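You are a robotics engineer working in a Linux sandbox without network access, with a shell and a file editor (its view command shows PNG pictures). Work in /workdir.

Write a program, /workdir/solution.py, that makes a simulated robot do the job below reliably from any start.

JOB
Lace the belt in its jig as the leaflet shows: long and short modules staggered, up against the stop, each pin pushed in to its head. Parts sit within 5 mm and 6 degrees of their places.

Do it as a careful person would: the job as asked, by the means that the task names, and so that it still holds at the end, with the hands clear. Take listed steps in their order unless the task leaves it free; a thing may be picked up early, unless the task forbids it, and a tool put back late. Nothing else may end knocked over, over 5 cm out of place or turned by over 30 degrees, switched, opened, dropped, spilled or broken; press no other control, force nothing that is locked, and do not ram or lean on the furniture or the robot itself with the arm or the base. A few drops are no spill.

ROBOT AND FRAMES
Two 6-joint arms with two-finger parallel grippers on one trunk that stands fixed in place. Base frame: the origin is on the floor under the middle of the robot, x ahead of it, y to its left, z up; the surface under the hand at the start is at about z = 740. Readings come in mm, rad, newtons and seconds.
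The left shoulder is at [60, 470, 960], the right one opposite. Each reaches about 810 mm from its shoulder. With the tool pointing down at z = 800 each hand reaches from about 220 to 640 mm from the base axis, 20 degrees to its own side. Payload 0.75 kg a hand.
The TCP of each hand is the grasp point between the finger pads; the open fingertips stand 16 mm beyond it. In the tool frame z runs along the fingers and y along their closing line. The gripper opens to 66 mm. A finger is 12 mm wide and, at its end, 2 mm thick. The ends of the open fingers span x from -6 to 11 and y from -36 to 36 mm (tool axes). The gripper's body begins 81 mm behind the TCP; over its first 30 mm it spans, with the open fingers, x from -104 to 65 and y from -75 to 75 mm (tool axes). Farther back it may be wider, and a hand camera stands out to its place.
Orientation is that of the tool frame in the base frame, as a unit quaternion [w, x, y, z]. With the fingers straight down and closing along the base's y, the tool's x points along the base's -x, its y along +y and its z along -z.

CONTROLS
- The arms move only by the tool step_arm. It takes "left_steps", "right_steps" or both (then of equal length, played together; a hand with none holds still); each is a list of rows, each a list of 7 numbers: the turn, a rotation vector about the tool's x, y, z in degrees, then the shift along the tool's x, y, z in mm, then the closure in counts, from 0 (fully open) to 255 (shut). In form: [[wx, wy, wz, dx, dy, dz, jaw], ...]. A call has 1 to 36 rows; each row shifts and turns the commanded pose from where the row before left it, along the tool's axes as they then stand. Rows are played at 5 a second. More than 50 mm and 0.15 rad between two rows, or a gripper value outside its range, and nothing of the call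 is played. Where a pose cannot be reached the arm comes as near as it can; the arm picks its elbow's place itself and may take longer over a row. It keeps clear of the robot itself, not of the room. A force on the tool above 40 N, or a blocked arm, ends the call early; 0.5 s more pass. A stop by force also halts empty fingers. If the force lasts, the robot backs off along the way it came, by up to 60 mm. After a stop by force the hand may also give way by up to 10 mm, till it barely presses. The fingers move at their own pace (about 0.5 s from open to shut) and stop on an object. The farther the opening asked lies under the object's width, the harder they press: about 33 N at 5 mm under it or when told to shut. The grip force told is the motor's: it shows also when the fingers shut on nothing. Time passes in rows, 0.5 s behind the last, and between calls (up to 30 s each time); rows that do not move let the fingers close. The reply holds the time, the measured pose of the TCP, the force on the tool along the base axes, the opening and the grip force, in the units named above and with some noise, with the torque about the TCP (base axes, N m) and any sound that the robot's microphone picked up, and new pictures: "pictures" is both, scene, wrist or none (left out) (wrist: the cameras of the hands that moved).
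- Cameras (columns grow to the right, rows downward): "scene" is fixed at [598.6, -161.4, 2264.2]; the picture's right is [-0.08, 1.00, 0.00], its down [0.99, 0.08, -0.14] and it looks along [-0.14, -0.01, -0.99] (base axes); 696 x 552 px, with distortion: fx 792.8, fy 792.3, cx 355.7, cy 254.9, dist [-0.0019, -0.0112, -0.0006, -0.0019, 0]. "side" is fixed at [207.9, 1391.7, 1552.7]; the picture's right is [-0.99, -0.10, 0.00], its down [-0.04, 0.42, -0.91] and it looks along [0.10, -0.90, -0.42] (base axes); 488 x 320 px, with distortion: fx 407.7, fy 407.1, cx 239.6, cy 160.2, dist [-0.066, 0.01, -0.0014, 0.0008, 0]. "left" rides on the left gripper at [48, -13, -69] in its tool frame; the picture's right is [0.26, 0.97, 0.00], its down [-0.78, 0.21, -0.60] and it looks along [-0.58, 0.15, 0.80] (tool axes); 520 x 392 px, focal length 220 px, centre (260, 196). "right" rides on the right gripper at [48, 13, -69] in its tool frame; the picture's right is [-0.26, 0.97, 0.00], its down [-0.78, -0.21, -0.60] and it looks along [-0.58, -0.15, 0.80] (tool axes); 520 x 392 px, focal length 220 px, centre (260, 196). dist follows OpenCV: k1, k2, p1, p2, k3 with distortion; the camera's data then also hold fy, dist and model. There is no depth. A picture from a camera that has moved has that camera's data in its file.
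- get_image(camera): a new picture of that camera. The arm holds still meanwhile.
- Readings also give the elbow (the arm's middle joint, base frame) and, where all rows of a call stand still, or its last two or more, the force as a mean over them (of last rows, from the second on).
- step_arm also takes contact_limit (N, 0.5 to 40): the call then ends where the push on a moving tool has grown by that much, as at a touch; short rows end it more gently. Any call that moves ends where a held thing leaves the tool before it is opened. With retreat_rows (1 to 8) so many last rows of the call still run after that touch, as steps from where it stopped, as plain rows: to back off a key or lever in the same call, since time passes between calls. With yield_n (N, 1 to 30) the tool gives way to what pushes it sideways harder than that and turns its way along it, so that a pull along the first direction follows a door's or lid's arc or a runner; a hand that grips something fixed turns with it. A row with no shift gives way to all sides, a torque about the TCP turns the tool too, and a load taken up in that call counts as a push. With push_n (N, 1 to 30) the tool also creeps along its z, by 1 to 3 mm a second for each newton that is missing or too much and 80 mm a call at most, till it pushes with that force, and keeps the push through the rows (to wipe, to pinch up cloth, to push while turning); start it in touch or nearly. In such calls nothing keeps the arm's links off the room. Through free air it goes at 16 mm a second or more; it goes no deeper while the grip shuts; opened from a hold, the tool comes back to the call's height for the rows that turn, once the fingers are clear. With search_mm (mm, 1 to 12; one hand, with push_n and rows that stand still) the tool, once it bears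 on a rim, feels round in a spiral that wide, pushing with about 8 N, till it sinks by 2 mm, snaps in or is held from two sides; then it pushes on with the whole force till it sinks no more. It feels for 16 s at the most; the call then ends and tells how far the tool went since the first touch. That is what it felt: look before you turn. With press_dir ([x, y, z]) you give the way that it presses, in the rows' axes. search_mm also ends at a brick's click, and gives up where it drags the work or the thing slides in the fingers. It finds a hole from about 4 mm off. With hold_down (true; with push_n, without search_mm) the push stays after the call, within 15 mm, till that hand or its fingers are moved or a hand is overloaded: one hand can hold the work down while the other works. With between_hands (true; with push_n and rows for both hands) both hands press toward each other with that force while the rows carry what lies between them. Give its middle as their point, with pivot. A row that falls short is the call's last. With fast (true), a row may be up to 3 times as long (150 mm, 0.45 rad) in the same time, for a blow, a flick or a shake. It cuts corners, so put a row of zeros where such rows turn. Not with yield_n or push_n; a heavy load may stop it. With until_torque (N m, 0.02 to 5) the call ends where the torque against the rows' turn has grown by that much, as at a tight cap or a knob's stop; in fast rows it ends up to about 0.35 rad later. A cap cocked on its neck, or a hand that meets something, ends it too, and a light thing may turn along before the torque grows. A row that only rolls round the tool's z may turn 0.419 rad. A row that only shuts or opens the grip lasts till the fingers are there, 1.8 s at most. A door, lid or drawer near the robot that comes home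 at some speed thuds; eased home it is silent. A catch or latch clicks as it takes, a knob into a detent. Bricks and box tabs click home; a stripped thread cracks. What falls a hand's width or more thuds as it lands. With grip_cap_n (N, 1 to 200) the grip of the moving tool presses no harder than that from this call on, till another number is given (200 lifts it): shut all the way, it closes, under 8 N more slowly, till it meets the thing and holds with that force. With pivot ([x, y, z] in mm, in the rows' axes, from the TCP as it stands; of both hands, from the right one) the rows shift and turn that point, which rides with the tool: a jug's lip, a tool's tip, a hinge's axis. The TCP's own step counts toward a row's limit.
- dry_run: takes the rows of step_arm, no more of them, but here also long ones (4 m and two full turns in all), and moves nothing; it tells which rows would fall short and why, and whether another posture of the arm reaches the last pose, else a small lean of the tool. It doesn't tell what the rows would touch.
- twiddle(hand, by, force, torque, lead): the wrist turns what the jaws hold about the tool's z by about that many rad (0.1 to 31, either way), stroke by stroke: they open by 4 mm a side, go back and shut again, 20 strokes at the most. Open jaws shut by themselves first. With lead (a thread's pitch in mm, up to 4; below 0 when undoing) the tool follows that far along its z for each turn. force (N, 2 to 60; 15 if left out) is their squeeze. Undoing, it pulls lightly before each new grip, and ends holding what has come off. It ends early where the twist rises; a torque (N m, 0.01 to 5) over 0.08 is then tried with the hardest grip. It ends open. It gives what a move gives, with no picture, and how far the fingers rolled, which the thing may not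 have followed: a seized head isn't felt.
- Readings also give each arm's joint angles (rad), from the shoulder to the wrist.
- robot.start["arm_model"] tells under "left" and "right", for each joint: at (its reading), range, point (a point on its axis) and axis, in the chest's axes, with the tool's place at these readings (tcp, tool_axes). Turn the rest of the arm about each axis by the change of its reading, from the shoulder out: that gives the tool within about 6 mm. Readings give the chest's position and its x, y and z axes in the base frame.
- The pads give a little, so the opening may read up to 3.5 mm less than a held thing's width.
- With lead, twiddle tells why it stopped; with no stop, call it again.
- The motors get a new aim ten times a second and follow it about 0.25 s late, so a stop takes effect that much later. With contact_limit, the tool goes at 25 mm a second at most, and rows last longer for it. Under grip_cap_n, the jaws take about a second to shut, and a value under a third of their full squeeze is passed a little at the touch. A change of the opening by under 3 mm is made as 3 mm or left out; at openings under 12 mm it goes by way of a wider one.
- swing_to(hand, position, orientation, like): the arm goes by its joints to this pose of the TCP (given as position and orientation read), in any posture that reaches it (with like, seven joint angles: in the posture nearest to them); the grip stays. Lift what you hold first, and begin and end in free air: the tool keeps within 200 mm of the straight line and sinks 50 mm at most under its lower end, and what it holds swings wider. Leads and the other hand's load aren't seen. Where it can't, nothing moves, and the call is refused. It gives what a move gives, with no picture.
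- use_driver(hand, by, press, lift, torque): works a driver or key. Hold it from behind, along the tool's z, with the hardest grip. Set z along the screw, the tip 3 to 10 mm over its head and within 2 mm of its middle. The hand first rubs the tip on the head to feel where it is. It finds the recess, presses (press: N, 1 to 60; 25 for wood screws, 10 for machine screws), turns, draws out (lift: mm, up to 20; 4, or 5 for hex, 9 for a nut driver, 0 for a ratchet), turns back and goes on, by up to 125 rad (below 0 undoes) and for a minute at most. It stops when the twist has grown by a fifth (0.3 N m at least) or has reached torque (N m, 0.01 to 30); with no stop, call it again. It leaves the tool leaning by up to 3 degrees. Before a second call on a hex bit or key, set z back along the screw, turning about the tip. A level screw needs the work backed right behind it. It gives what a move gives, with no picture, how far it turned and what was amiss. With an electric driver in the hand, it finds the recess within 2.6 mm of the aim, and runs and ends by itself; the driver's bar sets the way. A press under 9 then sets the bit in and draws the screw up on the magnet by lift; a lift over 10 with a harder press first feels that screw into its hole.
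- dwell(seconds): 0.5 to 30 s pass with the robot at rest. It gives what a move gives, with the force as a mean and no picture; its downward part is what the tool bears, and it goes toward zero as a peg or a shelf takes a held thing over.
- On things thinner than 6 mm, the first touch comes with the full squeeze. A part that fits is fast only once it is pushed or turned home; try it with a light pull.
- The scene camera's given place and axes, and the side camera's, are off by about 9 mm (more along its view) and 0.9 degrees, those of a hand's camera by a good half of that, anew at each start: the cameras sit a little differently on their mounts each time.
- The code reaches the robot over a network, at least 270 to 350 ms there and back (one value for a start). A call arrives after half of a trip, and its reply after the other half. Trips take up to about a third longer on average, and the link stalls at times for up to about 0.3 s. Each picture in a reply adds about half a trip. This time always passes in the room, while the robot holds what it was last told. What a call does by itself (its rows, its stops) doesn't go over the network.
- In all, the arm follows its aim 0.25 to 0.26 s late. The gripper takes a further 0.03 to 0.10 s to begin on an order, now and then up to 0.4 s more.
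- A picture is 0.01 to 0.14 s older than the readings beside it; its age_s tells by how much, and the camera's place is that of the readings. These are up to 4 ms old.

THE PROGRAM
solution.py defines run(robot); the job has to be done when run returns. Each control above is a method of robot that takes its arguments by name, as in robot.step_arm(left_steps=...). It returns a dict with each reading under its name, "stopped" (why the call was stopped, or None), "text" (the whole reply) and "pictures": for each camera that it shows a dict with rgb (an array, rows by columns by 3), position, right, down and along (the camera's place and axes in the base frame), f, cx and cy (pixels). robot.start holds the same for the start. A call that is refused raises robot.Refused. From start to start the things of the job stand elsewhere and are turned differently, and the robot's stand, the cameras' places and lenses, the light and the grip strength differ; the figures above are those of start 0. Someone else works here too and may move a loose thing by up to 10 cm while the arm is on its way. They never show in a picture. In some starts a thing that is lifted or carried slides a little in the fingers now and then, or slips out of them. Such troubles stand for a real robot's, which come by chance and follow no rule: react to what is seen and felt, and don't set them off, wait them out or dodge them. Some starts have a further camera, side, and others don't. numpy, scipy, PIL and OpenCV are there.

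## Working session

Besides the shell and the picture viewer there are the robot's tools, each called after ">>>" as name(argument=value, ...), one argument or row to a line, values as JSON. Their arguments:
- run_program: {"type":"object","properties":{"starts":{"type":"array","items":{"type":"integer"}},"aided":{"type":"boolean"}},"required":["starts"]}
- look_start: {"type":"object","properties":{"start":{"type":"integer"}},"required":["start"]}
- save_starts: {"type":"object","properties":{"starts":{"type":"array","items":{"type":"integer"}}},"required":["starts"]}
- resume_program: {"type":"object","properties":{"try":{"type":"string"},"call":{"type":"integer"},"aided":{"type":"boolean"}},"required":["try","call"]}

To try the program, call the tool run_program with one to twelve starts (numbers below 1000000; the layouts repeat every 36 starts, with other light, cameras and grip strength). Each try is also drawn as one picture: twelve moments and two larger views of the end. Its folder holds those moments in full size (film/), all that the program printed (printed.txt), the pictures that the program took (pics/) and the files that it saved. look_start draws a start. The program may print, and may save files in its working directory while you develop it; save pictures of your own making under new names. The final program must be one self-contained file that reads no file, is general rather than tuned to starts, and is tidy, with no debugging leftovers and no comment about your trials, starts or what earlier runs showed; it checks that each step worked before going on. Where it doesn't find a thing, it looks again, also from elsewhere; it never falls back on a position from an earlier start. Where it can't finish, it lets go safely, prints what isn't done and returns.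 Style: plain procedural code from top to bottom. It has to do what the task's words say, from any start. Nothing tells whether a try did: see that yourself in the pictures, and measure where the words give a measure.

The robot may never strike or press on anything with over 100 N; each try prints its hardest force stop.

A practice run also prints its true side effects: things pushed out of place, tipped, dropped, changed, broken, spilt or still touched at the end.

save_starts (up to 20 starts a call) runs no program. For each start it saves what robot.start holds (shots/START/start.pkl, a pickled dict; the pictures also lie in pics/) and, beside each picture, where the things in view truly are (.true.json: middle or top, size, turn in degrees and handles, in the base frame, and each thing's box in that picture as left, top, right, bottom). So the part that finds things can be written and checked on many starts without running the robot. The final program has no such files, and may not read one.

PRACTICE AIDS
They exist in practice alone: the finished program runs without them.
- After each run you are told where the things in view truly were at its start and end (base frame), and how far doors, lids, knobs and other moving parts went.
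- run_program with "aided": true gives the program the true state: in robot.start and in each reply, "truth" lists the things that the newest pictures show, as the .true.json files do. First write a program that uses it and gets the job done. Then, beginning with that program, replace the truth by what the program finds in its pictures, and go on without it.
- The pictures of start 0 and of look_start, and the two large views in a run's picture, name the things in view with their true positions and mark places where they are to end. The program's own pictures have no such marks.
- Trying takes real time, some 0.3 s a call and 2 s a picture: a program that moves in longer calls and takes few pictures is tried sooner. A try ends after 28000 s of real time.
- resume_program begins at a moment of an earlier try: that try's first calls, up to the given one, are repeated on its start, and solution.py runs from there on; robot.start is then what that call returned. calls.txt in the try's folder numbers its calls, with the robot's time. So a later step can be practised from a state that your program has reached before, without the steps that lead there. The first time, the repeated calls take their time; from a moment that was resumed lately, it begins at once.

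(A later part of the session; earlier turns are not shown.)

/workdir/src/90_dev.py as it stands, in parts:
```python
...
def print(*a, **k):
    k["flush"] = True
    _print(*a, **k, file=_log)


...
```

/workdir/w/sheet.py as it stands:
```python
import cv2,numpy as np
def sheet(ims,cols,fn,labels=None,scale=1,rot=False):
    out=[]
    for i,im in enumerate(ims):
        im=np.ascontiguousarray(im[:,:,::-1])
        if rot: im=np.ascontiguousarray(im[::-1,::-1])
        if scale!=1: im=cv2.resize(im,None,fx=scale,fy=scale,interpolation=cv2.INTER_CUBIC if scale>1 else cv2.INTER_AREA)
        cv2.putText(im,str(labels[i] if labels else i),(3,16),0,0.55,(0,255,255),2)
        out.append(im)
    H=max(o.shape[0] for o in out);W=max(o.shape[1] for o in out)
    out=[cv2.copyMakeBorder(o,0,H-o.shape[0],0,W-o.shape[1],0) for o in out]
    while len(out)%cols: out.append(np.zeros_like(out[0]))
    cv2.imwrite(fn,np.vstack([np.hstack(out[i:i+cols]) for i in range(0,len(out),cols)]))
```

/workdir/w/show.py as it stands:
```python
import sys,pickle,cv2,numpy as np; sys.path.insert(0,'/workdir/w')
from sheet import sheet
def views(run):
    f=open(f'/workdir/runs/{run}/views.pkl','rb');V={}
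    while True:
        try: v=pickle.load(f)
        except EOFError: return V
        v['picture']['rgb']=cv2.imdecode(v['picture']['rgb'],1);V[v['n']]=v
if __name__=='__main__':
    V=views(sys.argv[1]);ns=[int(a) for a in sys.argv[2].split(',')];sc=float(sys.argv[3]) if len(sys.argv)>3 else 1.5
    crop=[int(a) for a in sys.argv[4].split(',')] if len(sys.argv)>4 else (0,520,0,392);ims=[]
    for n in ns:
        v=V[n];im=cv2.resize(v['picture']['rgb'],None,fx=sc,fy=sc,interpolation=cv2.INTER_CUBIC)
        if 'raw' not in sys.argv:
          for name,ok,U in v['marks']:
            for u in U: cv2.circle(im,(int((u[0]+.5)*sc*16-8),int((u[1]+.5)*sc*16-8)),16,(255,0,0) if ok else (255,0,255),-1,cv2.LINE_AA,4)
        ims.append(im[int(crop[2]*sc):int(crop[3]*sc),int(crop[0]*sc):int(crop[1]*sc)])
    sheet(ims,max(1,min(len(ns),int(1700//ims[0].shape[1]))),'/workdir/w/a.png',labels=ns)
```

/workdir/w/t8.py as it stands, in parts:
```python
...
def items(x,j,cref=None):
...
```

>>> run_program(
  starts=[19,29,3,7],
  aided=true,
)

```text
start 19: the program ran to its end; ended at 1523 s after 684 calls; force stops 0; side effects: none; picture: runs/021_start19/film.png
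truly, at the start (base frame, mm): long belt module middle [279.0, 216.0, 747.0], turned -104.0 degrees; short belt module middle [241.0, 94.0, 747.0], turned -86.0 degrees; long belt module middle [249.0, -11.0, 747.0], turned -96.0 degrees; short belt module middle [362.0, 228.0, 747.0], turned -93.0 degrees; hinge pin middle [369.0, -532.0, 759.0], turned -123.0 degrees; long belt module middle [370.0, 122.0, 747.0], turned 95.0 degrees; short belt module middle [413.0, -21.0, 747.0], turned -78.0 degrees; hinge pin middle [401.0, -552.0, 759.0], turned -123.0 degrees; long belt module middle [464.0, 194.0, 747.0], turned -116.0 degrees; short belt module middle [666.0, 129.0, 747.0], turned -59.0 degrees; hinge pin middle [433.0, -573.0, 759.0], turned -123.0 degrees; long belt module middle [512.0, 5.0, 747.0], turned -94.0 degrees; short belt module middle [605.0, 47.0, 747.0], turned 107.0 degrees; hinge pin middle [465.0, -594.0, 759.0], turned -123.0 degrees
truly, at the end (base frame, mm): long belt module middle [391.0, -199.0, 765.0], turned -90.0 degrees; short belt module middle [467.0, -124.0, 765.0], turned -90.0 degrees; long belt module middle [504.0, -149.0, 765.0], turned 90.0 degrees; short belt module middle [429.0, -224.0, 765.0], turned -90.0 degrees; hinge pin middle [410.0, -177.0, 764.0], turned -90.0 degrees; long belt module middle [429.0, -149.0, 765.0], turned 90.0 degrees; short belt module middle [504.0, -224.0, 765.0], turned -90.0 degrees; hinge pin middle [448.0, -177.0, 764.0], turned -90.0 degrees; long belt module middle [354.0, -150.0, 765.0], turned -90.0 degrees; short belt module middle [666.0, 129.0, 747.0], turned -59.0 degrees; hinge pin middle [434.0, -574.0, 759.0], turned -123.0 degrees; long belt module middle [467.0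, -199.0, 765.0], turned -90.0 degrees; short belt module middle [392.0, -124.0, 765.0], turned 90.0 degrees; hinge pin middle [485.0, -177.0, 764.0], turned -90.0 degrees; belt leaflet middle [737.0, -260.0, 873.0], turned -79.0 degrees; pin rest middle [419.0, -560.0, 750.0], turned -123.0 degrees
NOTES
  c30 MISHAP long 2 lies otherwise than expected
  c274 MISHAP short 4 lies otherwise than expected
  c369 LAG 32.8 to go
  c519 LAG 15.4 to go
  c524 LAG 15.3 to go
  c529 LAG 14.8 to go
  c534 LAG 15.0 to go
  c548 LAG 14.9 to go
  c550 MISHAP pin 3 does not enter its hinge
  c598 LAG 39.5 to go
  c683 MISHAP no short module was found within reach
  c684 MISHAP no short module was found within reach
  c684 MISHAP no short module was found within reach
  c684 MISHAP no short module was found within reach
  21
OUTS {0: [103.4, 50.8, 3.8], 1: [105.2, 82.0, 45.2, 3.6], 2: [104.2, 88.2, 42.4, 3.6]}
END calls 684 pics 172 real 777s cpu 116s laid 9 laced 3 zero [ -0.4  10.6 -14.3 -60.3   8.5 -66.8] [  -9.9   59.  -103.   -51.   101.3  -36.2]

start 29: the program ran to its end; ended at 1309 s after 562 calls; force stops 0; side effects: none; picture: runs/021_start29/film.png
truly, at the start (base frame, mm): long belt module middle [270.0, 14.0, 747.0], turned -93.0 degrees; short belt module middle [282.0, -86.0, 747.0], turned -105.0 degrees; long belt module middle [289.0, -196.0, 747.0], turned -102.0 degrees; short belt module middle [372.0, 116.0, 747.0], turned 107.0 degrees; hinge pin middle [366.0, -717.0, 759.0], turned -68.0 degrees; long belt module middle [423.0, -106.0, 747.0], turned -93.0 degrees; short belt module middle [399.0, -212.0, 747.0], turned -70.0 degrees; hinge pin middle [401.0, -703.0, 759.0], turned -68.0 degrees; long belt module middle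 [525.0, 67.0, 747.0], turned 116.0 degrees; short belt module middle [507.0, -84.0, 747.0], turned -111.0 degrees; hinge pin middle [436.0, -689.0, 759.0], turned -68.0 degrees; long belt module middle [506.0, -227.0, 747.0], turned 13.0 degrees; short belt module middle [684.0, -158.0, 747.0], turned 34.0 degrees; hinge pin middle [472.0, -674.0, 759.0], turned -68.0 degrees; pin rest middle [417.0, -693.0, 750.0], turned -68.0 degrees; belt leaflet middle [761.0, -431.0, 873.0], turned -86.0 degrees
truly, at the end (base frame, mm): long belt module middle [392.0, -399.0, 765.0], turned 90.0 degrees; short belt module middle [467.0, -324.0, 765.0], turned 90.0 degrees; long belt module middle [504.0, -349.0, 765.0], turned 90.0 degrees; short belt module middle [392.0, -324.0, 765.0], turned 90.0 degrees; hinge pin middle [366.0, -717.0, 759.0], turned -68.0 degrees; long belt module middle [429.0, -349.0, 765.0], turned 90.0 degrees; short belt module middle [504.0, -424.0, 765.0], turned 90.0 degrees; hinge pin middle [410.0, -377.0, 764.0], turned -90.0 degrees; long belt module middle [353.0, -350.0, 765.0], turned 90.0 degrees; short belt module middle [429.0, -424.0, 765.0], turned -90.0 degrees; hinge pin middle [448.0, -377.0, 764.0], turned -90.0 degrees; long belt module middle [467.0, -399.0, 765.0], turned 90.0 degrees; short belt module middle [684.0, -158.0, 747.0], turned 34.0 degrees; hinge pin middle [486.0, -377.0, 764.0], turned -90.0 degrees; pin rest middle [417.0, -693.0, 750.0], turned -68.0 degrees; belt leaflet middle [761.0, -431.0, 873.0], turned -86.0 degrees
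NOTES
  c27 MISHAP long 1 is not where it was
  c413 LAG 14.6 to go
  c419 LAG 13.3 to go
  c429 LAG 13.2 to go
  c435 LAG 12.9 to go
  c444 LAG 12.9 to go
  c446 MISHAP pin 2 does not enter its hinge
  c561 MISHAP no short module was found within reach
  c562 MISHAP no short module was found within reach
  c562 MISHAP no short module was found within reach
  c562 MISHAP no short module was found within reach
  c562 MISHAP no short module was found within reach
  c562 MISHAP no short module was found within reach
  c562 MISHAP no short module was found within reach
  18
OUTS {0: [103.8, 51.6, 3.8], 1: [103.2, 51.0, 4.0], 2: [104.6, 51.4, 3.8]}
END calls 562 pics 147 real 734s cpu 148s laid 9 laced 3 zero [  4.   -1.    0.5  10.1 -13.3  64.7] [-5.7 -6.9 10.5 -0.   3.2 45.1]

start 3: the program ran to its end; ended at 3933 s after 1795 calls; force stops 0; side effects: none; picture: runs/021_start3/film.png
truly, at the start (base frame, mm): long belt module middle [260.0, 236.0, 747.0], turned -98.0 degrees; short belt module middle [304.0, 121.0, 747.0], turned -76.0 degrees; long belt module middle [268.0, 3.0, 747.0], turned -58.0 degrees; short belt module middle [433.0, 239.0, 747.0], turned -141.0 degrees; hinge pin middle [391.0, -514.0, 759.0], turned -101.0 degrees; long belt module middle [385.0, 113.0, 747.0], turned -86.0 degrees; short belt module middle [372.0, -16.0, 747.0], turned 89.0 degrees; hinge pin middle [428.0, -521.0, 759.0], turned -101.0 degrees; long belt module middle [613.0, 217.0, 747.0], turned 9.0 degrees; short belt module middle [468.0, 132.0, 747.0], turned -117.0 degrees; hinge pin middle [465.0, -528.0, 759.0], turned -101.0 degrees; long belt module middle [526.0, -12.0, 747.0], turned -3.0 degrees; short belt module middle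 [621.0, 63.0, 747.0], turned 3.0 degrees; hinge pin middle [503.0, -536.0, 759.0], turned -101.0 degrees
truly, at the end (base frame, mm): long belt module middle [360.0, -212.0, 765.0], turned -90.0 degrees; short belt module middle [466.0, -124.0, 765.0], turned -90.0 degrees; long belt module middle [504.0, -150.0, 765.0], turned 90.0 degrees; short belt module middle [433.0, 239.0, 747.0], turned -141.0 degrees; hinge pin middle [428.0, -290.0, 755.0], turned -100.0 degrees; long belt module middle [428.0, -149.0, 765.0], turned -90.0 degrees; short belt module middle [504.0, -225.0, 765.0], turned 90.0 degrees; hinge pin middle [448.0, -177.0, 775.0], turned -89.0 degrees; long belt module middle [613.0, 217.0, 747.0], turned 9.0 degrees; short belt module middle [409.0, -289.0, 752.0], turned -99.0 degrees; hinge pin middle [485.0, -177.0, 765.0], turned -90.0 degrees; long belt module middle [467.0, -199.0, 770.0], turned -90.0 degrees; short belt module middle [389.0, -124.0, 765.0], turned -90.0 degrees; hinge pin middle [504.0, -536.0, 759.0], turned -101.0 degrees; pin rest middle [449.0, -522.0, 750.0], turned -101.0 degrees; belt leaflet middle [754.0, -214.0, 873.0], turned -84.0 degrees
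NOTES
  c216 LAG 14.5 to go
  c226 LAG 13.4 to go
  c232 LAG 13.4 to go
  c243 LAG 13.3 to go
  c250 LAG 13.1 to go
  c252 MISHAP pin 3 does not enter its hinge
  c289 LAG 32.7 to go
  c309 LAG 12.7 to go
  c314 LAG 15.2 to go
  c327 LAG 15.1 to go
  c347 LAG 15.1 to go
  c349 MISHAP pin 4 does not enter its hinge
  c385 LAG 15.2 to go
  c391 LAG 15.0 to go
  42
OUTS {0: [105.4, 52.4, 3.8], 1: [0.0, 0.0, 103.8, 88.2, 43.4, 7.0, 0.0, 0.0, 9.6, 7.6, 2.2]}
END calls 1795 pics 472 real 2434s cpu 303s laid 7 laced 2 zero [ -5.5   0.1  -2.2  34.9  -0.5 -45.2] [-29.8 -10.7  12.8  49.1  24.9 -87.9]

start 7: the program ran to its end; ended at 1726 s after 581 calls; force stops 0; side effects: none; picture: runs/021_start7/film.png
truly, at the start (base frame, mm): long belt module middle [274.0, 223.0, 747.0], turned 14.0 degrees; short belt module middle [251.0, 136.0, 747.0], turned 12.0 degrees; long belt module middle [269.0, -1.0, 747.0], turned 101.0 degrees; short belt module middle [427.0, 238.0, 747.0], turned -81.0 degrees; hinge pin middle [305.0, -515.0, 759.0], turned -97.0 degrees; long belt module middle [375.0, 115.0, 747.0], turned -93.0 degrees; short belt module middle [402.0, -23.0, 747.0], turned 59.0 degrees; hinge pin middle [342.0, -520.0, 759.0], turned -97.0 degrees; long belt module middle [502.0, 275.0, 747.0], turned -86.0 degrees; short belt module middle [484.0, 82.0, 747.0], turned -86.0 degrees; hinge pin middle [380.0, -524.0, 759.0], turned -97.0 degrees; long belt module middle [544.0, -13.0, 747.0], turned 11.0 degrees; short belt module middle [534.0, 159.0, 747.0], turned 8.0 degrees; hinge pin middle [418.0, -529.0, 759.0], turned -97.0 degrees; belt leaflet middle [736.0, -133.0, 873.0], turned -85.0 degrees
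truly, at the end (base frame, mm): long belt module middle [274.0, 223.0, 747.0], turned 14.0 degrees; short belt module middle [466.0, -124.0, 765.0], turned -90.0 degrees; long belt module middle [504.0, -149.0, 765.0], turned -90.0 degrees; short belt module middle [427.0, 238.0, 747.0], turned -81.0 degrees; hinge pin middle [306.0, -515.0, 759.0], turned -97.0 degrees; long belt module middle [429.0, -149.0, 765.0], turned -90.0 degrees; short belt module middle [504.0, -224.0, 765.0], turned -90.0 degrees; hinge pin middle [344.0, -520.0, 759.0], turned -97.0 degrees; long belt module middle [502.0, 275.0, 747.0], turned -86.0 degrees; short belt module middle [429.0, -224.0, 765.0], turned -89.0 degrees; hinge pin middle [448.0, -176.0, 764.0], turned -90.0 degrees; long belt module middle [466.0, -199.0, 765.0], turned -90.0 degrees; short belt module middle [445.0, -6.0, 747.0], turned -5.0 degrees; hinge pin middle [485.0, -178.0, 764.0], turned -90.0 degrees; belt leaflet middle [736.0, -133.0, 873.0], turned -85.0 degrees
NOTES
  c26 search ('long', 'short', 'pin') missing [0, 2, 0] {'long 1': [263.0, 7.0], 'long 2': [267.0, 232.0], 'long
  c84 search ['short'] missing [1] {'short 1': [477.0, 90.0], 'short 2': [396.0, -17.0], 'short 3': [526.0, 168.
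  c132 search ['short'] missing [1] {'short 1': [527.0, 166.0], 'short 3': [478.0, 89.0], 'short 4': [244.0, 140
  c286 MISHAP long 5 lies otherwise than expected
  c338 search ['short'] missing [1] {'short 1': [476.0, 88.0], 'short 3': [524.0, 166.0]}
  c357 MISHAP the left arm was stopped (stopped in row 9 (left hand): the held thing left the tool; the commande
  c382 search ['short'] missing [1] {'short 1': [525.0, 165.0], 'short 3': [404.0, 9.0]}
  c396 MISHAP the right arm was stopped (stopped in row 10 (right hand): the held thing left the tool; the comma
  c420 search ['short'] missing [1] {'short 1': [524.0, 166.0], 'short 3': [405.0, 9.0]}
  c486 LAG 42.3 to go
  c535 search ['short'] missing [1] {'short 1': [525.0, 166.0]}
  c570 MISHAP the right arm was stopped (stopped in row 5 (right hand): the held thing left the tool; the comman
  c573 MISHAP row 1 steps farther than a row can; nothing moved
  c574 MISHAP row 1 steps farther than a row can; nothing moved
  22
OUTS {0: [104.2, 53.0, 3.8], 1: [104.8, 90.4, 42.4, 3.6]}
END calls 581 pics 101 real 924s cpu 332s laid 6 laced 2 zero [ -2.2  -5.4   8.   40.    3.6 -24.5] [ 19.3 -13.6  28.6 -50.3  -5.3  29.4]
```

```bash
cd /workdir && grep -n "Mishap\|^==\|LAG\|spot" runs/021_start19/log.txt | cut -c1-160 | head -70; sed -n '/== pin (2,)/,/== lay (4, 0)/p' runs/021_start19/log.txt | cut -c1-200 | head -80
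```

```text
5:== lay (0, 0) call 22 t=0 cpu=41
8:  spot long 2 True [316.5  11.8 740.    0.    0.  -92.9]
10:Mishap: long 2 lies otherwise than expected.
11:== lay (0, 0) call 31 t=135.2 cpu=42
22:== lay (0, 1) call 56 t=0 cpu=43
33:== lay (1, 0) call 79 t=0 cpu=44
44:== lay (1, 1) call 103 t=0 cpu=45
62:== pin (0,) call 148 t=0 cpu=48
86:== lay (2, 0) call 220 t=0 cpu=51
88:  spot long 3 True [383.  114.1 740.    0.   -0.  -86.6]
105:== lay (2, 1) call 268 t=0 cpu=56
107:  spot short 4 True [616.3  59.2 740.    0.   -0.  -72.3]
109:Mishap: short 4 lies otherwise than expected.
110:== lay (2, 1) call 274 t=0 cpu=60
128:== pin (1,) call 325 t=0 cpu=64
145:  LAG 32.8 to go
153:== lay (3, 0) call 397 t=0 cpu=67
171:== lay (3, 1) call 446 t=0 cpu=71
189:== pin (2,) call 495 t=0 cpu=76
203:  LAG 15.4 to go
206:  LAG 15.3 to go
209:  LAG 14.8 to go
212:  LAG 15.0 to go
216:  LAG 14.9 to go
218:Mishap: pin 3 does not enter its hinge.
219:== pin (2,) call 553 t=1224.3 cpu=79
237:  LAG 39.5 to go
245:== lay (4, 0) call 626 t=0 cpu=91
247:  spot long 4 True [ 472.6  198.7  740.     0.    -0.  -115.9]
264:== lay (4, 1) call 683 t=0 cpu=96
265:Mishap: no short module was found within reach.
266:== lay (4, 1) call 684 t=1522.8 cpu=98
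267:Mishap: no short module was found within reach.
268:== lay (4, 1) call 684 t=1522.8 cpu=100
269:Mishap: no short module was found within reach.
270:== lay (4, 1) call 684 t=1522.8 cpu=102
271:Mishap: no short module was found within reach.
272:== lay (4, 1) call 684 t=1522.8 cpu=104
273:Mishap: no short module was found within reach.
274:== lay (4, 1) call 684 t=1522.8 cpu=106
275:Mishap: no short module was found within reach.
276:== lay (4, 1) call 684 t=1522.8 cpu=108
277:Mishap: no short module was found within reach.
278:== lay (4, 1) call 684 t=1522.8 cpu=110
279:Mishap: no short module was found within reach.
280:== lay (4, 1) call 684 t=1522.8 cpu=112
281:Mishap: no short module was found within reach.
282:== lay (4, 1) call 684 t=1522.8 cpu=114
283:Mishap: no short module was found within reach.
== pin (2,) call 495 t=0 cpu=76
  look 128 c499 r locate/size_up pin 3 at [ 368.3 -540.   756.6] -124.0 slope -1.1 o=65.6 | p3=100 p2=100
  width pin 3 -1 4.75
  width pin 3 1 8.75
  look 129 c501 r locate/size_up pin 3 at [ 368.2 -540.   756.5] -124.1 slope -0.9 o=65.6 | p3=100 p2=100
  width pin 3 -1 5.25
  width pin 3 1 8.75
  take right pin 3 [ 368.2 -540.   756.5] -124 half 0 tip [-24.4  -0.   -6.4] tilt 30 close 90
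  look 130 c505 r locate/take pin 3 at [ 368.2 -540.3  756.6] -124.1 slope -1.1 o=20.4 | p3=100 p2=100
  look 131 c507 r locate/take pin 3 at [ 368.2 -540.3  756.6] -124.2 slope -1.1 o=20.4 | p3=100 p2=100
  look 132 c512 r check_load/take pin 3 in jig [ 368.5 -118.9   44.7    0.1    0.2  -33.2] hand [-15.4   0.1  -1. ] o=4.6 | p3=100 p2=98
  look 133 c514 r check_load/thread pin 3 in jig [ 164.  -119.4   28.3   -0.    -1.3   -0.3] hand [-15.6  -0.   -0.4] o=4.6 | p3=100 jig=96 l1=92
  look 134 c516 r check_load/thread pin 3 in jig [ 157.5 -116.5    8.3    0.4   -1.1   -0.2] hand [-15.6  -0.1   0.2] o=4.6 | p3=100 jig=97
  look 135 c518 r check_load/thread pin 3 in jig [ 152.1 -118.9    6.6    0.3   -1.6    0. ] hand [-15.8  -0.2   0.6] o=4.6 | p3=100 jig=93
  LAG 15.4 to go
  look 136 c521 r check_load/thread pin 3 in jig [ 154.1 -117.9    7.5   -0.    -1.1   -0. ] hand [-16.   -0.2   1. ] o=4.6 | p3=100 jig=93
  look 137 c523 r check_load/thread pin 3 in jig [ 151.9 -118.5    6.3   -0.2   -1.4   -0.1] hand [-16.1  -0.2   1.2] o=4.6 | p3=100 jig=95
  LAG 15.3 to go
  look 138 c526 r check_load/thread pin 3 in jig [ 153.8 -117.3    7.7    0.2   -1.1   -0.1] hand [-16.1  -0.3   1.4] o=4.6 | p3=100 jig=95
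  look 139 c528 r check_load/thread pin 3 in jig [ 152.2 -119.4    7.4   -0.5   -1.2   -0.2] hand [-16.3  -0.3   1.6] o=4.6 | p3=100 jig=95
  LAG 14.8 to go
  look 140 c531 r check_load/thread pin 3 in jig [ 153.7 -118.3    7.8    0.1   -0.9    0. ] hand [-16.4  -0.4   1.9] o=4.6 | p3=100 jig=95
  look 141 c533 r check_load/thread pin 3 in jig [ 150.4 -120.1    7.2   -0.3   -1.1   -0. ] hand [-16.6  -0.4   2. ] o=4.6 | p3=100 jig=95
  LAG 15.0 to go
  look 142 c536 r check_load/thread pin 3 in jig [ 154.5 -117.5    7.7    0.2   -1.1   -0.1] hand [-16.6  -0.4   2.2] o=4.6 | p3=100 jig=93
  look 143 c543 r check_load/thread pin 3 in jig [ 152.3 -118.6    7.3   -0.7   -1.7   -0.1] hand [-16.6  -0.4   2.4] o=4.6 | p3=100 jig=93
  look 144 c547 r check_load/thread pin 3 in jig [ 151.2 -118.7    6.8   -1.    -1.4    0.1] hand [-16.7  -0.4   2.4] o=4.6 | p3=100 jig=95
  LAG 14.9 to go
  look 145 c550 r check_load/thread pin 3 in jig [ 154.2 -117.3    6.9    0.2   -1.3    0. ] hand [-16.7  -0.5   2.6] o=4.6 | p3=100 jig=95
Mishap: pin 3 does not enter its hinge.
== pin (2,) call 553 t=1224.3 cpu=79
  search ['pin'] missing [0] {'pin 1': [433.0, -582.0], 'pin 2': [416.0, -342.0]}
  look 146 c560 r locate/size_up pin 2 at [ 420.2 -340.4  743.9] -90.6 slope -0.1 o=65.8 | p2=100 jig=100 s3=93 l1=98
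  width pin 2 -1 5.0
  width pin 2 1 8.75
  look 147 c562 r locate/size_up pin 2 at [ 419.6 -339.8  743.9] -90.7 slope 0.7 o=65.8 | p2=100 jig=91 s3=86 s2=96 l5=95 l1=100
  width pin 2 -1 5.25
  width pin 2 1 8.75
  take right pin 2 [ 419.6 -339.8  743.9] -91 half 0 tip [-24.3  -0.   -2.5] tilt 20 close 90
  look 148 c566 r locate/take pin 2 at [ 419.6 -339.7  743.9] -90.7 slope 0.7 o=20.4 | p2=100 jig=100 l1=89
  look 149 c568 r locate/take pin 2 at [ 419.7 -339.7  743.8] -90.7 slope 0.8 o=20.4 | p2=100 jig=97
  look 150 c575 r check_load/take pin 2 in jig [ 154.4 -112.    29.8    0.1   -0.3   -0.5] hand [-22.5  -0.3   6.6] o=4.6 | p2=100 jig=93 l1=96
  look 151 c577 r check_load/thread pin 2 in jig [ 160.4 -120.1   28.6    0.    -0.6   -0.2] hand [-22.5  -0.4   7.5] o=4.6 | p2=100 jig=90
  look 152 c579 r check_load/thread pin 2 in jig [ 156.5 -119.1    6.4    0.1   -1.1    0.2] hand [-22.6  -0.5   8.2] o=4.6 | p2=100 jig=94
  look 153 c582 r check_load/thread pin 2 in jig [ 151.6 -119.6    7.3    0.1   -0.2   -0.1] hand [-22.9  -0.5   8.8] o=4.6 | p2=100 jig=95
  look 154 c585 r thread/lace_pin pin 2 in jig [ 131.8 -118.5    6.9    0.    -1.3   -0.1] hand [-22.9  -0.5   8.8] o=4.6 | jig=76 s3=75 l1=100
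  look 155 c591 r standing_out/g  o=40.6 | jig=85 s3=77 l1=98 l5=97 s2=95 l3=81
  out 2 104.2
  LAG 39.5 to go
  look 156 c603 r standing_out/g  o=39.6 | jig=87 s3=91 l1=99 l5=98 s2=97 l3=92
  out 2 88.2
  look 157 c615 r standing_out/g  o=39.6 | jig=85 s3=84 l1=99 l5=98 s2=97 l3=88
  out 2 42.4
  look 158 c626 r standing_out/g  o=40.0 | jig=89 s3=87 l1=99 l5=100 s2=95 l3=95
  out 2 3.6
   belt 0L[-1.   0.2 -0.1] 0R[-1.4  0.3 -0.1] 1L[-0.8  0.9  0.2] 1R[-1.6  0.8  0. ] 2L[-1.1  1.3  0. ] 2R[-1.7  1.4 -0.1] 3L[-0.8  2.  -0. ] 3R[-1.7  1.7  0.3]
== lay (4, 0) call 626 t=0 cpu=91
```

```bash
cd /workdir && python - <<'EOF'
import sys; sys.path.insert(0,'w')
from show import views
V=views('021_start19')
print(V[135]['truth'][:3])
for n in range(128,156):
    t=[ (x['name'],x['middle'],{k:v for k,v in x.items() if k not in('name','middle','boxes','box','size')}) for x in V[n]['truth'] if 'pin' in x['name'] and 'rest' not in x['name']]
    print(n,t)
EOF
python w/show.py 021_start19 132,134,135,137,139,145,153,154 1.3 100,420,0,392 raw
```

```text
[{'name': 'long belt module', 'centre': [391.0, -199.0, 765.0], 'size': [99.0, 52.0, 14.0], 'yaw': -90.0, 'tilt': 0, 'foot_top_z': [758.0, 772.0]}, {'name': 'short belt module', 'centre': [467.0, -124.0, 765.0], 'size': [49.0, 52.0, 14.0], 'yaw': -90.0, 'tilt': 0, 'foot_top_z': [758.0, 772.0]}, {'name': 'long belt module', 'centre': [504.0, -149.0, 765.0], 'size': [99.0, 52.0, 14.0], 'yaw': 90.0, 'tilt': 0, 'foot_top_z': [758.0, 772.0]}]Traceback (most recent call last):
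  File "<stdin>", line 6, in <module>
KeyError: 'middle'
```

View /workdir/w/a.png

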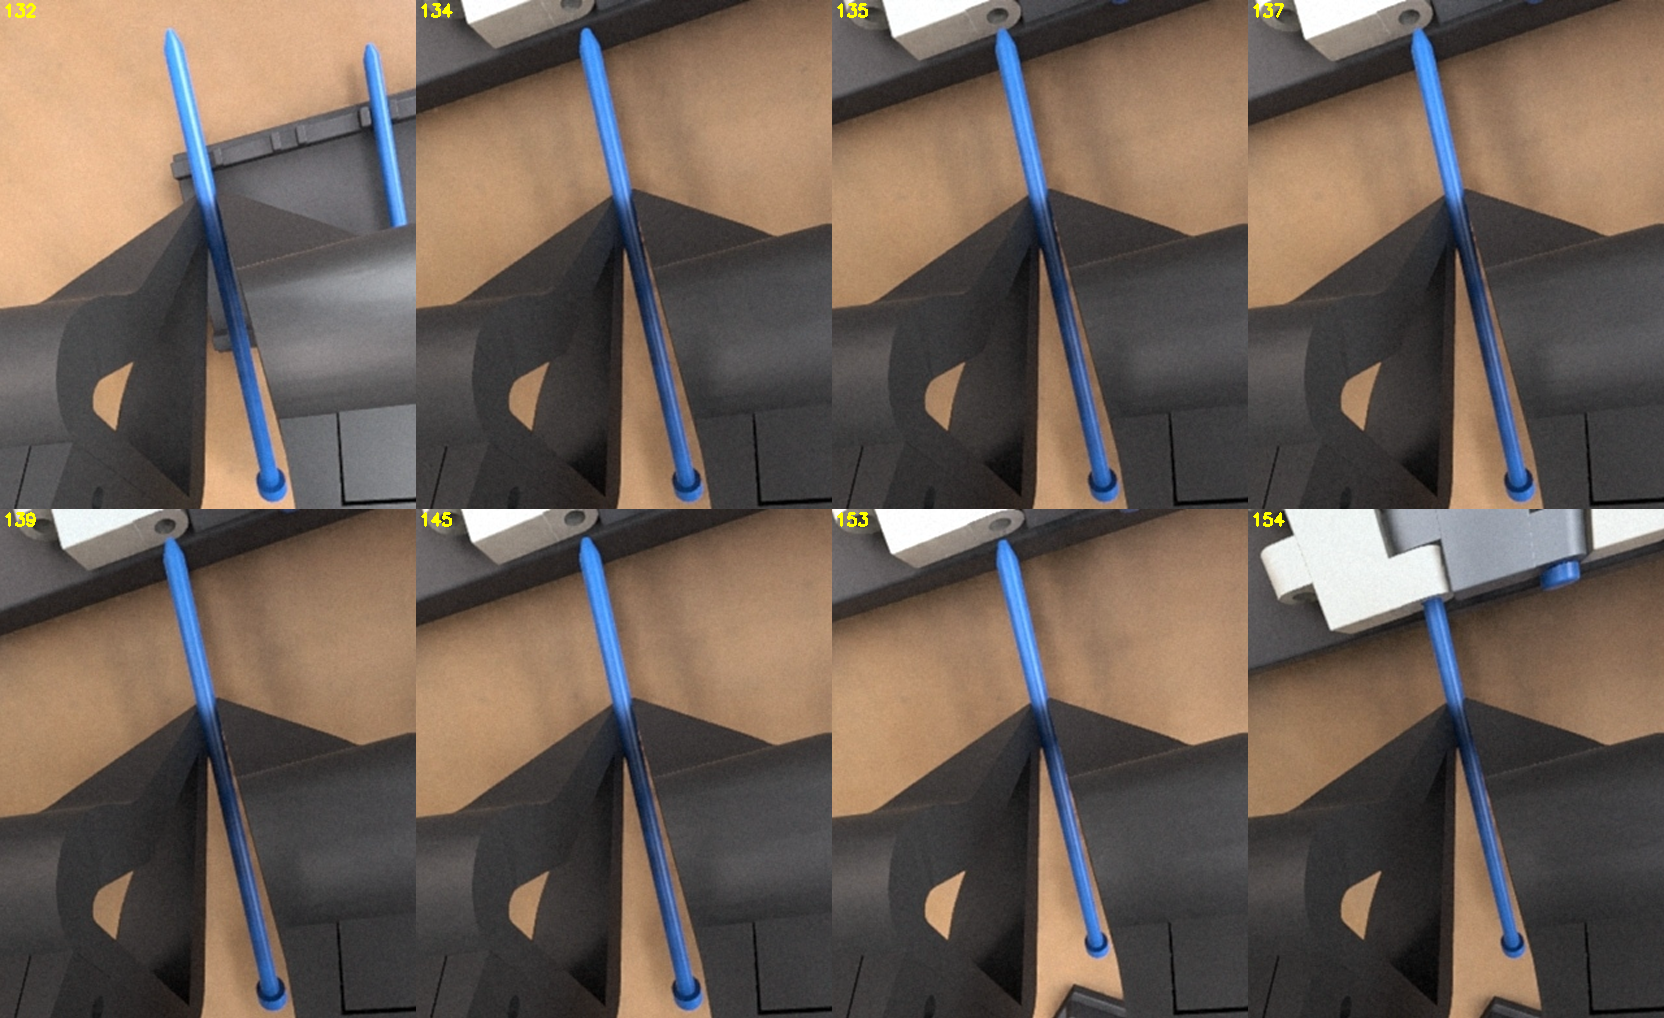

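```bash
cd /workdir && python - <<'EOF'
import sys; sys.path.insert(0,'w')
from show import views
V=views('021_start19')
for n in range(131,156):
    t=[ (x['centre'],x['yaw'],x['tilt'],x['foot_top_z']) for x in V[n]['truth'] if 'hinge' in x['name'] and x['centre'][0]<425]
    print(n,t)
EOF
grep -n "Mishap\|^==\|LAG\|spot\|out \|search" runs/021_start7/log.txt | cut -c1-220 | head -70
```

```text
131 [([370.0, -532.0, 759.0], -123.0, 15, [753.0, 765.0])]
132 [([371.0, -533.0, 805.0], -123.0, 14, [799.0, 812.0])]
133 [([410.0, -341.0, 789.0], -90.0, 15, [781.0, 798.0])]
134 [([413.0, -335.0, 770.0], -90.0, 14, [761.0, 778.0])]
135 [([411.0, -329.0, 769.0], -90.0, 15, [760.0, 778.0])]
136 [([412.0, -331.0, 770.0], -90.0, 15, [760.0, 779.0])]
137 [([411.0, -329.0, 769.0], -90.0, 15, [760.0, 779.0])]
138 [([412.0, -331.0, 770.0], -90.0, 15, [761.0, 780.0])]
139 [([410.0, -329.0, 771.0], -90.0, 15, [761.0, 780.0])]
140 [([411.0, -331.0, 771.0], -90.0, 15, [761.0, 780.0])]
141 [([410.0, -328.0, 771.0], -90.0, 15, [760.0, 781.0])]
142 [([412.0, -332.0, 771.0], -90.0, 15, [761.0, 782.0])]
143 [([411.0, -329.0, 772.0], -90.0, 16, [761.0, 783.0])]
144 [([411.0, -328.0, 771.0], -90.0, 16, [760.0, 782.0])]
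145 [([413.0, -332.0, 771.0], -90.0, 15, [761.0, 782.0])]
146 [([415.0, -331.0, 744.0], -90.0, 15, [737.0, 752.0])]
147 [([415.0, -331.0, 744.0], -90.0, 15, [737.0, 752.0])]
148 [([415.0, -331.0, 744.0], -90.0, 15, [737.0, 752.0])]
149 [([415.0, -331.0, 744.0], -90.0, 15, [737.0, 752.0])]
150 [([417.0, -331.0, 789.0], -90.0, 17, [782.0, 797.0])]
151 [([409.0, -337.0, 789.0], -90.0, 17, [780.0, 798.0])]
152 [([411.0, -333.0, 768.0], -90.0, 17, [759.0, 778.0])]
153 [([410.0, -328.0, 769.0], -90.0, 17, [759.0, 778.0])]
154 [([411.0, -309.0, 771.0], -90.0, 17, [760.0, 781.0])]
155 [([410.0, -281.0, 764.0], -89.0, 15, [755.0, 772.0])]
1:  search ('long', 'short', 'pin') missing [0, 2, 0] {'long 1': [263.0, 7.0], 'long 2': [267.0, 232.0], 'long 3': [540.0, -5.0], 'long 4': [497.0, 287.0], 'long 5': [369.0, 125.0], 'short 1': [479.0, 91.0], 'short 2': [
5:== lay (0, 0) call 37 t=0 cpu=142
16:== lay (0, 1) call 62 t=0 cpu=144
17:  search ['short'] missing [1] {'short 1': [477.0, 90.0], 'short 2': [396.0, -17.0], 'short 3': [526.0, 168.0], 'short 4': [245.0, 141.0]}
28:== lay (1, 0) call 110 t=0 cpu=174
29:  search ['short'] missing [1] {'short 1': [527.0, 166.0], 'short 3': [478.0, 89.0], 'short 4': [244.0, 140.0]}
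40:== lay (1, 1) call 163 t=0 cpu=203
42:  spot long 3 True [ 536.6  -13.9  740.    -0.    -0.  -168.9]
59:== pin (0,) call 213 t=0 cpu=208
76:  out 0 104.2
78:  out 0 53.0
80:  out 0 3.8
82:== lay (2, 0) call 278 t=0 cpu=210
85:  spot long 5 True [347.8  67.2 740.    0.    0.  -95.4]
87:Mishap: long 5 lies otherwise than expected.
88:== lay (2, 0) call 287 t=908.1 cpu=214
99:== lay (2, 1) call 316 t=0 cpu=215
100:  search ['short'] missing [1] {'short 1': [476.0, 88.0], 'short 3': [524.0, 166.0]}
107:Mishap: the left arm was stopped (stopped in row 9 (left hand): the held thing left the tool; the commanded pose is now the measured one).
108:== lay (2, 1) call 359 t=1120.3 cpu=245
109:  search ['short'] missing [1] {'short 1': [525.0, 165.0], 'short 3': [404.0, 9.0]}
115:Mishap: the right arm was stopped (stopped in row 10 (right hand): the held thing left the tool; the commanded pose is now the measured one).
116:== lay (2, 1) call 398 t=1255.2 cpu=271
117:  search ['short'] missing [1] {'short 1': [524.0, 166.0], 'short 3': [405.0, 9.0]}
128:== pin (1,) call 446 t=0 cpu=300
144:  out 1 104.8
145:  LAG 42.3 to go
147:  out 1 90.4
149:  out 1 42.4
151:  out 1 3.6
153:== lay (3, 0) call 513 t=0 cpu=302
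154:  search ['short'] missing [1] {'short 1': [525.0, 166.0]}
167:Mishap: the right arm was stopped (stopped in row 5 (right hand): the held thing left the tool; the commanded pose is now the measured one).
168:== lay (3, 0) call 572 t=1722.7 cpu=332
169:Mishap: row 1 steps farther than a row can; nothing moved.
170:== lay (3, 0) call 573 t=1722.7 cpu=332
171:Mishap: row 1 steps farther than a row can; nothing moved.
172:== lay (3, 0) call 574 t=1722.7 cpu=332
173:Mishap: row 1 steps farther than a row can; nothing moved.
174:== lay (3, 0) call 575 t=1722.7 cpu=332
175:Mishap: row 1 steps farther than a row can; nothing moved.
176:== lay (3, 0) call 576 t=1722.7 cpu=332
177:Mishap: row 1 steps farther than a row can; nothing moved.
178:== lay (3, 0) call 577 t=1722.7 cpu=332
179:Mishap: row 1 steps farther than a row can; nothing moved.
180:== lay (3, 0) call 578 t=1722.7 cpu=332
181:Mishap: row 1 steps farther than a row can; nothing moved.
182:== lay (3, 0) call 579 t=1722.7 cpu=332
183:Mishap: row 1 steps farther than a row can; nothing moved.
184:== lay (3, 0) call 580 t=1722.7 cpu=332
185:Mishap: row 1 steps farther than a row can; nothing moved.
```

```bash
cd /workdir && head -12 runs/021_start19/log.txt | cut -c1-400; head -16 runs/021_start29/log.txt | cut -c1-400;  grep -n "Mishap\|^==\|LAG\|spot\|out \|search" runs/021_start3/log.txt | cut -c1-120 | head -90
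```

```text
  search ('long', 'short', 'pin') missing [0, 0, 0] {'long 1': [291.0, 194.0], 'long 2': [261.0, -36.0], 'long 3': [386.0, 103.0], 'long 4': [475.0, 173.0], 'long 5': [527.0, -12.0], 'short 1': [251.0, 70.0], 'short 2': [428.0, -36.0], 'short 3': [372.0, 215.0], 'short 4': [622.0, 35.0], 'short 5': [680.0, 115.0], 'pin 1': [418.0, -569.0], 'pin 2': [452.0, -589.0], 'pin 3': [388.0, -547.0], 'pin 4
  look 1 c13 r get_bearings/get_bearings  o=66.0 | jig=72 s2=90
  look 2 c15 r get_bearings/get_bearings  o=66.0 | jig=100 l2=100
  look 3 c18 r get_bearings/get_bearings  o=66.0 | jig=100 s2!90
== lay (0, 0) call 22 t=0 cpu=41
  take right long 2 [259.1 -20.3 740. ] -95 half 180 tip [  6.2 -21.3   3.5] tilt 10 close 0
  look 4 c28 r locate/take long 2 at [264.4 -14.2 740. ] -96.3 slope 0.0 o=19.8 | l2=99 s1=100 jig=72 s2=97
  spot long 2 True [316.5  11.8 740.    0.    0.  -92.9]
  look 5 c30 r locate/take long 2 at [ 316.5   11.8  740. ] -92.9 slope -0.0 o=19.8 | l2=100 s1=100 jig=60 s2=98
Mishap: long 2 lies otherwise than expected.
== lay (0, 0) call 31 t=135.2 cpu=42
  take right long 2 [ 316.5   11.8  740. ] -93 half 180 tip [  6.2 -21.3   3.5] tilt 10 close 0
  search ('long', 'short', 'pin') missing [0, 0, 0] {'long 1': [285.0, -213.0], 'long 2': [510.0, -241.0], 'long 3': [521.0, 61.0], 'long 4': [420.0, -116.0], 'long 5': [265.0, 26.0], 'short 1': [508.0, -96.0], 'short 2': [277.0, -101.0], 'short 3': [693.0, -168.0], 'short 4': [398.0, -226.0], 'short 5': [366.0, 106.0], 'pin 1': [448.0, -726.0], 'pin 2': [412.0, -743.0], 'pin 3': [375.0, -758.0], 
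  look 1 c12 r get_bearings/get_bearings  o=66.0 | jig=98
  look 2 c14 r get_bearings/get_bearings  o=66.0 | jig=100
  look 3 c16 r get_bearings/get_bearings  o=66.0 | jig=100 s4=91 l1=98
== lay (0, 0) call 20 t=0 cpu=41
  take right long 1 [ 288.1 -196.   740. ] -101 half 180 tip [  6.2 -21.3   3.5] tilt 10 close 0
  look 4 c25 r locate/take long 1 at [ 290.6 -192.4  740. ] -101.6 slope 0.0 o=19.7 | l1=100 jig=85 s2=54 s4=100 l2=96
  spot long 1 False [ 290.9 -193.8  740.     0.    -0.  -101.8]
  look 5 c27 r locate/take long 1 at [ 290.9 -193.8  740. ] -101.8 slope 0.0 o=19.7 | l1!0 jig=86 s2!84 s4=100 l2=97
Mishap: long 1 is not where it was.
== lay (0, 0) call 28 t=121.0 cpu=42
  search ['long'] missing [0] {'long 1': [527.0, 76.0], 'long 2': [334.0, -188.0], 'long 3': [425.0, -99.0], 'long 4': [268.0, 21.0], 'long 5': [512.0, -223.0]}
  take right long 2 [ 333.6 -187.6  740. ] -111 half 180 tip [  6.2 -21.3   3.5] tilt 10 close 0
  look 6 c36 r locate/take long 2 at [ 333.6 -188.9  740. ] -111.5 slope 0.0 o=19.7 | l2=100 jig=89 s4=93 l3=100 l5=97
  look 7 c38 r locate/take long 2 at [ 333.5 -189.3  740. ] -111.6 slope 0.0 o=19.7 | l2=100 jig=87 s4=96 l3=85 l5=100
  look 8 c40 r locate/take long 2 at [ 333.2 -189.4  740. ] -111.7 slope 0.0 o=19.7 | l2=98 jig=86 s4=98 l3=92 l5=98
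1:  search ('long', 'short', 'pin') missing [0, 0, 0] {'long 1': [265.0, -1.0], 'long 2': [385.0, 110.0], 'long 3': [257
5:== lay (0, 0) call 19 t=0 cpu=24
16:== lay (0, 1) call 43 t=0 cpu=25
28:== lay (1, 0) call 68 t=0 cpu=27
30:  spot short 1 True [301.7 124.6 740.    0.   -0.  -75.2]
47:== lay (1, 1) call 123 t=0 cpu=31
65:== pin (0,) call 177 t=0 cpu=35
81:  LAG 14.5 to go
84:  LAG 13.4 to go
87:  LAG 13.4 to go
90:  LAG 13.3 to go
93:  LAG 13.1 to go
95:Mishap: pin 3 does not enter its hinge.
96:== pin (0,) call 255 t=566.3 cpu=37
97:  search ['pin'] missing [0] {'pin 1': [394.0, -520.0], 'pin 2': [432.0, -528.0], 'pin 3': [508.0, -542.0], 'pin 4': 
113:  LAG 32.7 to go
118:  LAG 12.7 to go
121:  LAG 15.2 to go
125:  LAG 15.1 to go
130:  LAG 15.1 to go
132:Mishap: pin 4 does not enter its hinge.
133:== pin (0,) call 352 t=745.6 cpu=51
134:  search ['pin'] missing [0] {'pin 1': [392.0, -518.0], 'pin 2': [430.0, -524.0], 'pin 3': [506.0, -538.0], 'pin 4':
149:  LAG 15.2 to go
152:  LAG 15.0 to go
155:  LAG 14.8 to go
159:  LAG 14.9 to go
162:  LAG 14.6 to go
164:Mishap: pin 4 does not enter its hinge.
165:== pin (0,) call 417 t=872.0 cpu=65
166:  search ['pin'] missing [0] {'pin 1': [392.0, -516.0], 'pin 2': [429.0, -522.0], 'pin 3': [506.0, -540.0], 'pin 4':
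180:  LAG 15.2 to go
183:  LAG 14.8 to go
189:  LAG 29.2 to go
194:  LAG 14.6 to go
197:  LAG 13.5 to go
199:Mishap: pin 4 does not enter its hinge.
200:== pin (0,) call 504 t=1036.5 cpu=78
201:  search ['pin'] missing [0] {'pin 1': [391.0, -514.0], 'pin 2': [506.0, -538.0], 'pin 3': [430.0, -526.0], 'pin 4':
217:  out 0 105.4
219:  out 0 52.4
221:  out 0 3.8
223:== lay (2, 0) call 569 t=0 cpu=92
241:== lay (2, 1) call 620 t=0 cpu=96
259:== pin (1,) call 668 t=0 cpu=100
275:  LAG 14.7 to go
280:  LAG 30.3 to go
285:  out 1 0.0
286:Mishap: pin 2 is not in to its head.
287:== pin (1,) call 730 t=1530.2 cpu=103
289:  out 1 0.0
290:  search ['pin'] missing [0] {'pin 1': [393.0, -515.0], 'pin 2': [507.0, -539.0], 'pin 3': [443.0, -287.0]}
306:  out 1 103.8
307:  LAG 55.5 to go
309:  out 1 88.2
311:  out 1 43.4
313:  out 1 7.0
315:  out 1 0.0
316:Mishap: pin 2 is not in to its head.
317:== pin (1,) call 812 t=1724.9 cpu=117
319:  out 1 0.0
320:  search ['pin'] missing [1] {'pin 1': [507.0, -537.0], 'pin 2': [438.0, -233.0]}
330:Mishap: the fingers do not get down beside pin 2.
331:== pin (1,) call 855 t=1923.6 cpu=210
333:  out 1 9.6
335:  out 1 7.6
337:  out 1 2.2
339:== lay (3, 0) call 875 t=0 cpu=212
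357:== lay (3, 1) call 930 t=0 cpu=216
360:  spot long 3 True [ 239.9  149.3  740.     0.     0.  -105.5]
362:Mishap: long 3 lies otherwise than expected.
363:== lay (3, 1) call 938 t=2140.5 cpu=219
400:Mishap: long 3 does not slide into its place.
401:== lay (3, 1) call 1067 t=2403.9 cpu=229
402:  search ['long'] missing [0] {'long 3': [610.0, 224.0], 'long 5': [363.0, -205.0]}
433:Mishap: long 5 does not slide into its place.
434:== lay (3, 1) call 1171 t=2614.7 cpu=240
435:  search ['long'] missing [0] {'long 3': [359.0, -207.0], 'long 5': [610.0, 224.0]}
463:Mishap: long 3 does not slide into its place.
464:== lay (3, 1) call 1266 t=2812.2 cpu=248
465:  search ['long'] missing [0] {'long 3': [610.0, 224.0], 'long 5': [356.0, -213.0]}
497:Mishap: long 5 does not slide into its place.
498:== lay (3, 1) call 1374 t=3036.6 cpu=259
499:  search ['long'] missing [0] {'long 3': [363.0, -204.0], 'long 5': [610.0, 224.0]}
529:Mishap: long 3 does not slide into its place.
530:== lay (3, 1) call 1471 t=3243.6 cpu=268
531:  search ['long'] missing [0] {'long 3': [365.0, -206.0], 'long 5': [610.0, 224.0]}
563:Mishap: long 3 does not slide into its place.
564:== lay (3, 1) call 1572 t=3454.1 cpu=278
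565:  search ['long'] missing [0] {'long 3': [362.0, -205.0], 'long 5': [610.0, 224.0]}
```

```bash
cd /workdir && sed -n '99,127p;153,168p' runs/021_start7/log.txt | cut -c1-220; ls runs/021_start7/pics | head -30; sed -n '355,359p;394,398p;568,574p' runs/021_start7/calls.txt | cut -c1-300
```

```text
== lay (2, 1) call 316 t=0 cpu=215
  search ['short'] missing [1] {'short 1': [476.0, 88.0], 'short 3': [524.0, 166.0]}
  take left short 1 [ 476.4   87.8  740. ] -85 half 0 tip [  6.2 -21.3   3.5] tilt 10 close 0
  look 65 c344 l locate/take short 1 at [ 476.2   86.9  740. ] -85.3 slope 0.0 o=19.6 | s1=99 jig=90 s3=97 s4=64 l1=90
  look 66 c346 l locate/take short 1 at [ 476.2   86.8  740. ] -85.3 slope 0.0 o=19.6 | s1=98 s4=75 l5=96
  look 67 c348 l locate/take short 1 at [ 476.2   86.7  740. ] -85.3 slope -0.0 o=19.6 | s1=98
  look 68 c356 l check_load/take short 1 in jig [-180.4  -45.6   24.5   -0.3    0.     3.8] hand [21.4 -6.1 22.4] o=10.8 | s1=97 s4=77 l5=98
  !! call 357 step_arm stopped: stopped in row 9 (left hand): the held thing left the tool; the commanded pose is now the measured one
Mishap: the left arm was stopped (stopped in row 9 (left hand): the held thing left the tool; the commanded pose is now the measured one).
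== lay (2, 1) call 359 t=1120.3 cpu=245
  search ['short'] missing [1] {'short 1': [525.0, 165.0], 'short 3': [404.0, 9.0]}
  take right short 3 [ 404.1    9.4  740. ] -86 half 0 tip [  6.2 -21.3   3.5] tilt 10 close 0
  look 69 c387 r locate/take short 3 at [ 403.6    9.4  740. ] -86.3 slope -0.0 o=19.6 | s3=97 jig=90 l5=100
  look 70 c389 r locate/take short 3 at [ 403.7    9.4  740. ] -86.3 slope -0.0 o=19.6 | s3=98 jig=65 l5=95
  look 71 c391 r locate/take short 3 at [ 403.5    9.7  740. ] -86.2 slope -0.0 o=19.6 | s3=100 jig=100
  !! call 396 step_arm stopped: stopped in row 10 (right hand): the held thing left the tool; the commanded pose is now the measured one
Mishap: the right arm was stopped (stopped in row 10 (right hand): the held thing left the tool; the commanded pose is now the measured one).
== lay (2, 1) call 398 t=1255.2 cpu=271
  search ['short'] missing [1] {'short 1': [524.0, 166.0], 'short 3': [405.0, 9.0]}
  take right short 3 [ 405.1    9.4  740. ] -84 half 0 tip [  6.2 -21.3   3.5] tilt 10 close 0
  look 72 c425 r locate/take short 3 at [ 405.     9.5  740. ] -83.7 slope -0.0 o=19.9 | s3=98 jig=100 s4=90 l5=96
  look 73 c427 r locate/take short 3 at [ 405.1    9.4  740. ] -83.8 slope -0.0 o=19.9 | s3=96 jig=82 l5=85
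  look 74 c429 r locate/take short 3 at [ 404.8    9.7  740. ] -83.6 slope -0.0 o=19.9 | s3=100 jig=96
  look 75 c434 r check_load/take short 3 in jig [-105.2 -116.1   26.5    0.6    0.9    5.3] hand [19.7 -6.3 24.5] o=10.5 | s3=94 jig=75 l5=97
  look 76 c436 r check_load/slide_in short 3 in jig [ 128.4 -137.8   30.8    0.     0.1    0.1] hand [19.6 -6.2 24.4] o=10.5 | s3=93 jig=93 l3=100 l5=97
  look 77 c438 r check_load/slide_in short 3 in jig [ 126.8 -123.6    2.3   -0.5   -0.    -0. ] hand [19.6 -6.2 24.3] o=10.5 | s3=97 jig=100 l3=98 l5=94
  look 78 c442 r check_load/slide_in short 3 in jig [ 123.6 -100.4    1.5   -0.4   -0.1   -0. ] hand [19.6 -6.2 24.1] o=10.5 | s3=84 jig=96 l3=98 l5=97
  look 79 c446 r locate/release short 3 at [ 424.2 -217.8  758. ] -89.5 slope -0.0 o=19.6 | s3=90 jig=97 l3=99 l5=98 l1=93 s4=88
   belt 0L[-1.   0.2 -0.1] 0R[-1.5  0.2 -0. ] 1L[-1.   0.7 -0. ] 1R[-1.4  0.7 -0. ] 2L[-0.9  1.4  0.1] 2R[-1.5  1.4 -0.1]
== lay (3, 0) call 513 t=0 cpu=302
  search ['short'] missing [1] {'short 1': [525.0, 166.0]}
  take left short 1 [ 524.8  165.7  740. ] -172 half 0 tip [  6.2 -21.3   3.5] tilt 10 close 0
  look 93 c541 l locate/take short 1 at [ 526.7  164.3  740. ] -172.0 slope -0.0 o=19.9 | s1=97 l4=98
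  look 94 c543 l locate/take short 1 at [ 527.5  163.9  740. ] -172.0 slope -0.0 o=19.9 | s1=99 l4=96
  look 95 c545 l locate/take short 1 at [ 527.9  163.8  740. ] -171.9 slope -0.0 o=19.9 | s1=97 l4=97
  look 96 c550 l check_load/take short 1 in jig [-257.5    6.4   24.4   -0.1   -0.4  -81.9] hand [21.9 -6.6 22.7] o=10.5 | s1=86 l4=93
  look 97 c552 l check_load/bring_near short 1 in jig [-93.4 -84.4   6.3  -0.3  -0.  -90.6] hand [21.9 -6.5 22.8] o=10.5 | s1=90
  look 98 c556 l locate/release short 1 at [440.2  -0.7 740. ] -180.0 slope 0.0 o=19.6 | s1=97
  take right short 1 [440.2  -0.7 740. ] -180 half 180 tip [  6.2 -21.3   3.5] tilt 10 close 0
  look 99 c563 r locate/take short 1 at [ 438.9    0.9  740. ] 180.0 slope 0.0 o=19.9 | s1=99 jig=72 s4=67 l5=97 l3=95 s3=82
  look 100 c565 r locate/take short 1 at [ 439.    1.  740.] 179.9 slope 0.0 o=19.9 | s1=100 s4=72 l5=93 l3=94 s3=78
  look 101 c567 r locate/take short 1 at [ 439.    1.  740.] 179.9 slope 0.1 o=19.9 | s1=98 s4=69 l5=95 l3=92 s3=58
  !! call 570 step_arm stopped: stopped in row 5 (right hand): the held thing left the tool; the commanded pose is now the measured one
Mishap: the right arm was stopped (stopped in row 5 (right hand): the held thing left the tool; the commanded pose is now the measured one).
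== lay (3, 0) call 572 t=1722.7 cpu=332
000_left.json
000_left.png
000_right.json
000_right.png
000_scene.json
000_scene.png
000_side.json
000_side.png
010_scene.json
010_scene.png
014_scene.json
014_scene.png
020_right.json
020_right.png
023_right.json
023_right.png
026_right.json
026_right.png
029_right.json
029_right.png
032_right.json
032_right.png
035_right.json
035_right.png
038_right.json
038_right.png
041_right.json
041_right.png
043_right.json
043_right.png
355 1113.3 s step_arm
356 1113.6 s get_image
357 1116.7 s step_arm
358 1117.9 s step_arm
359 1120.3 s step_arm
394 1247.7 s step_arm
395 1249.1 s step_arm
396 1251.5 s step_arm
397 1253.0 s step_arm
398 1255.2 s step_arm
568 1716.0 s step_arm
569 1717.4 s step_arm
570 1719.0 s step_arm
571 1720.5 s step_arm
572 1722.7 s step_arm
```

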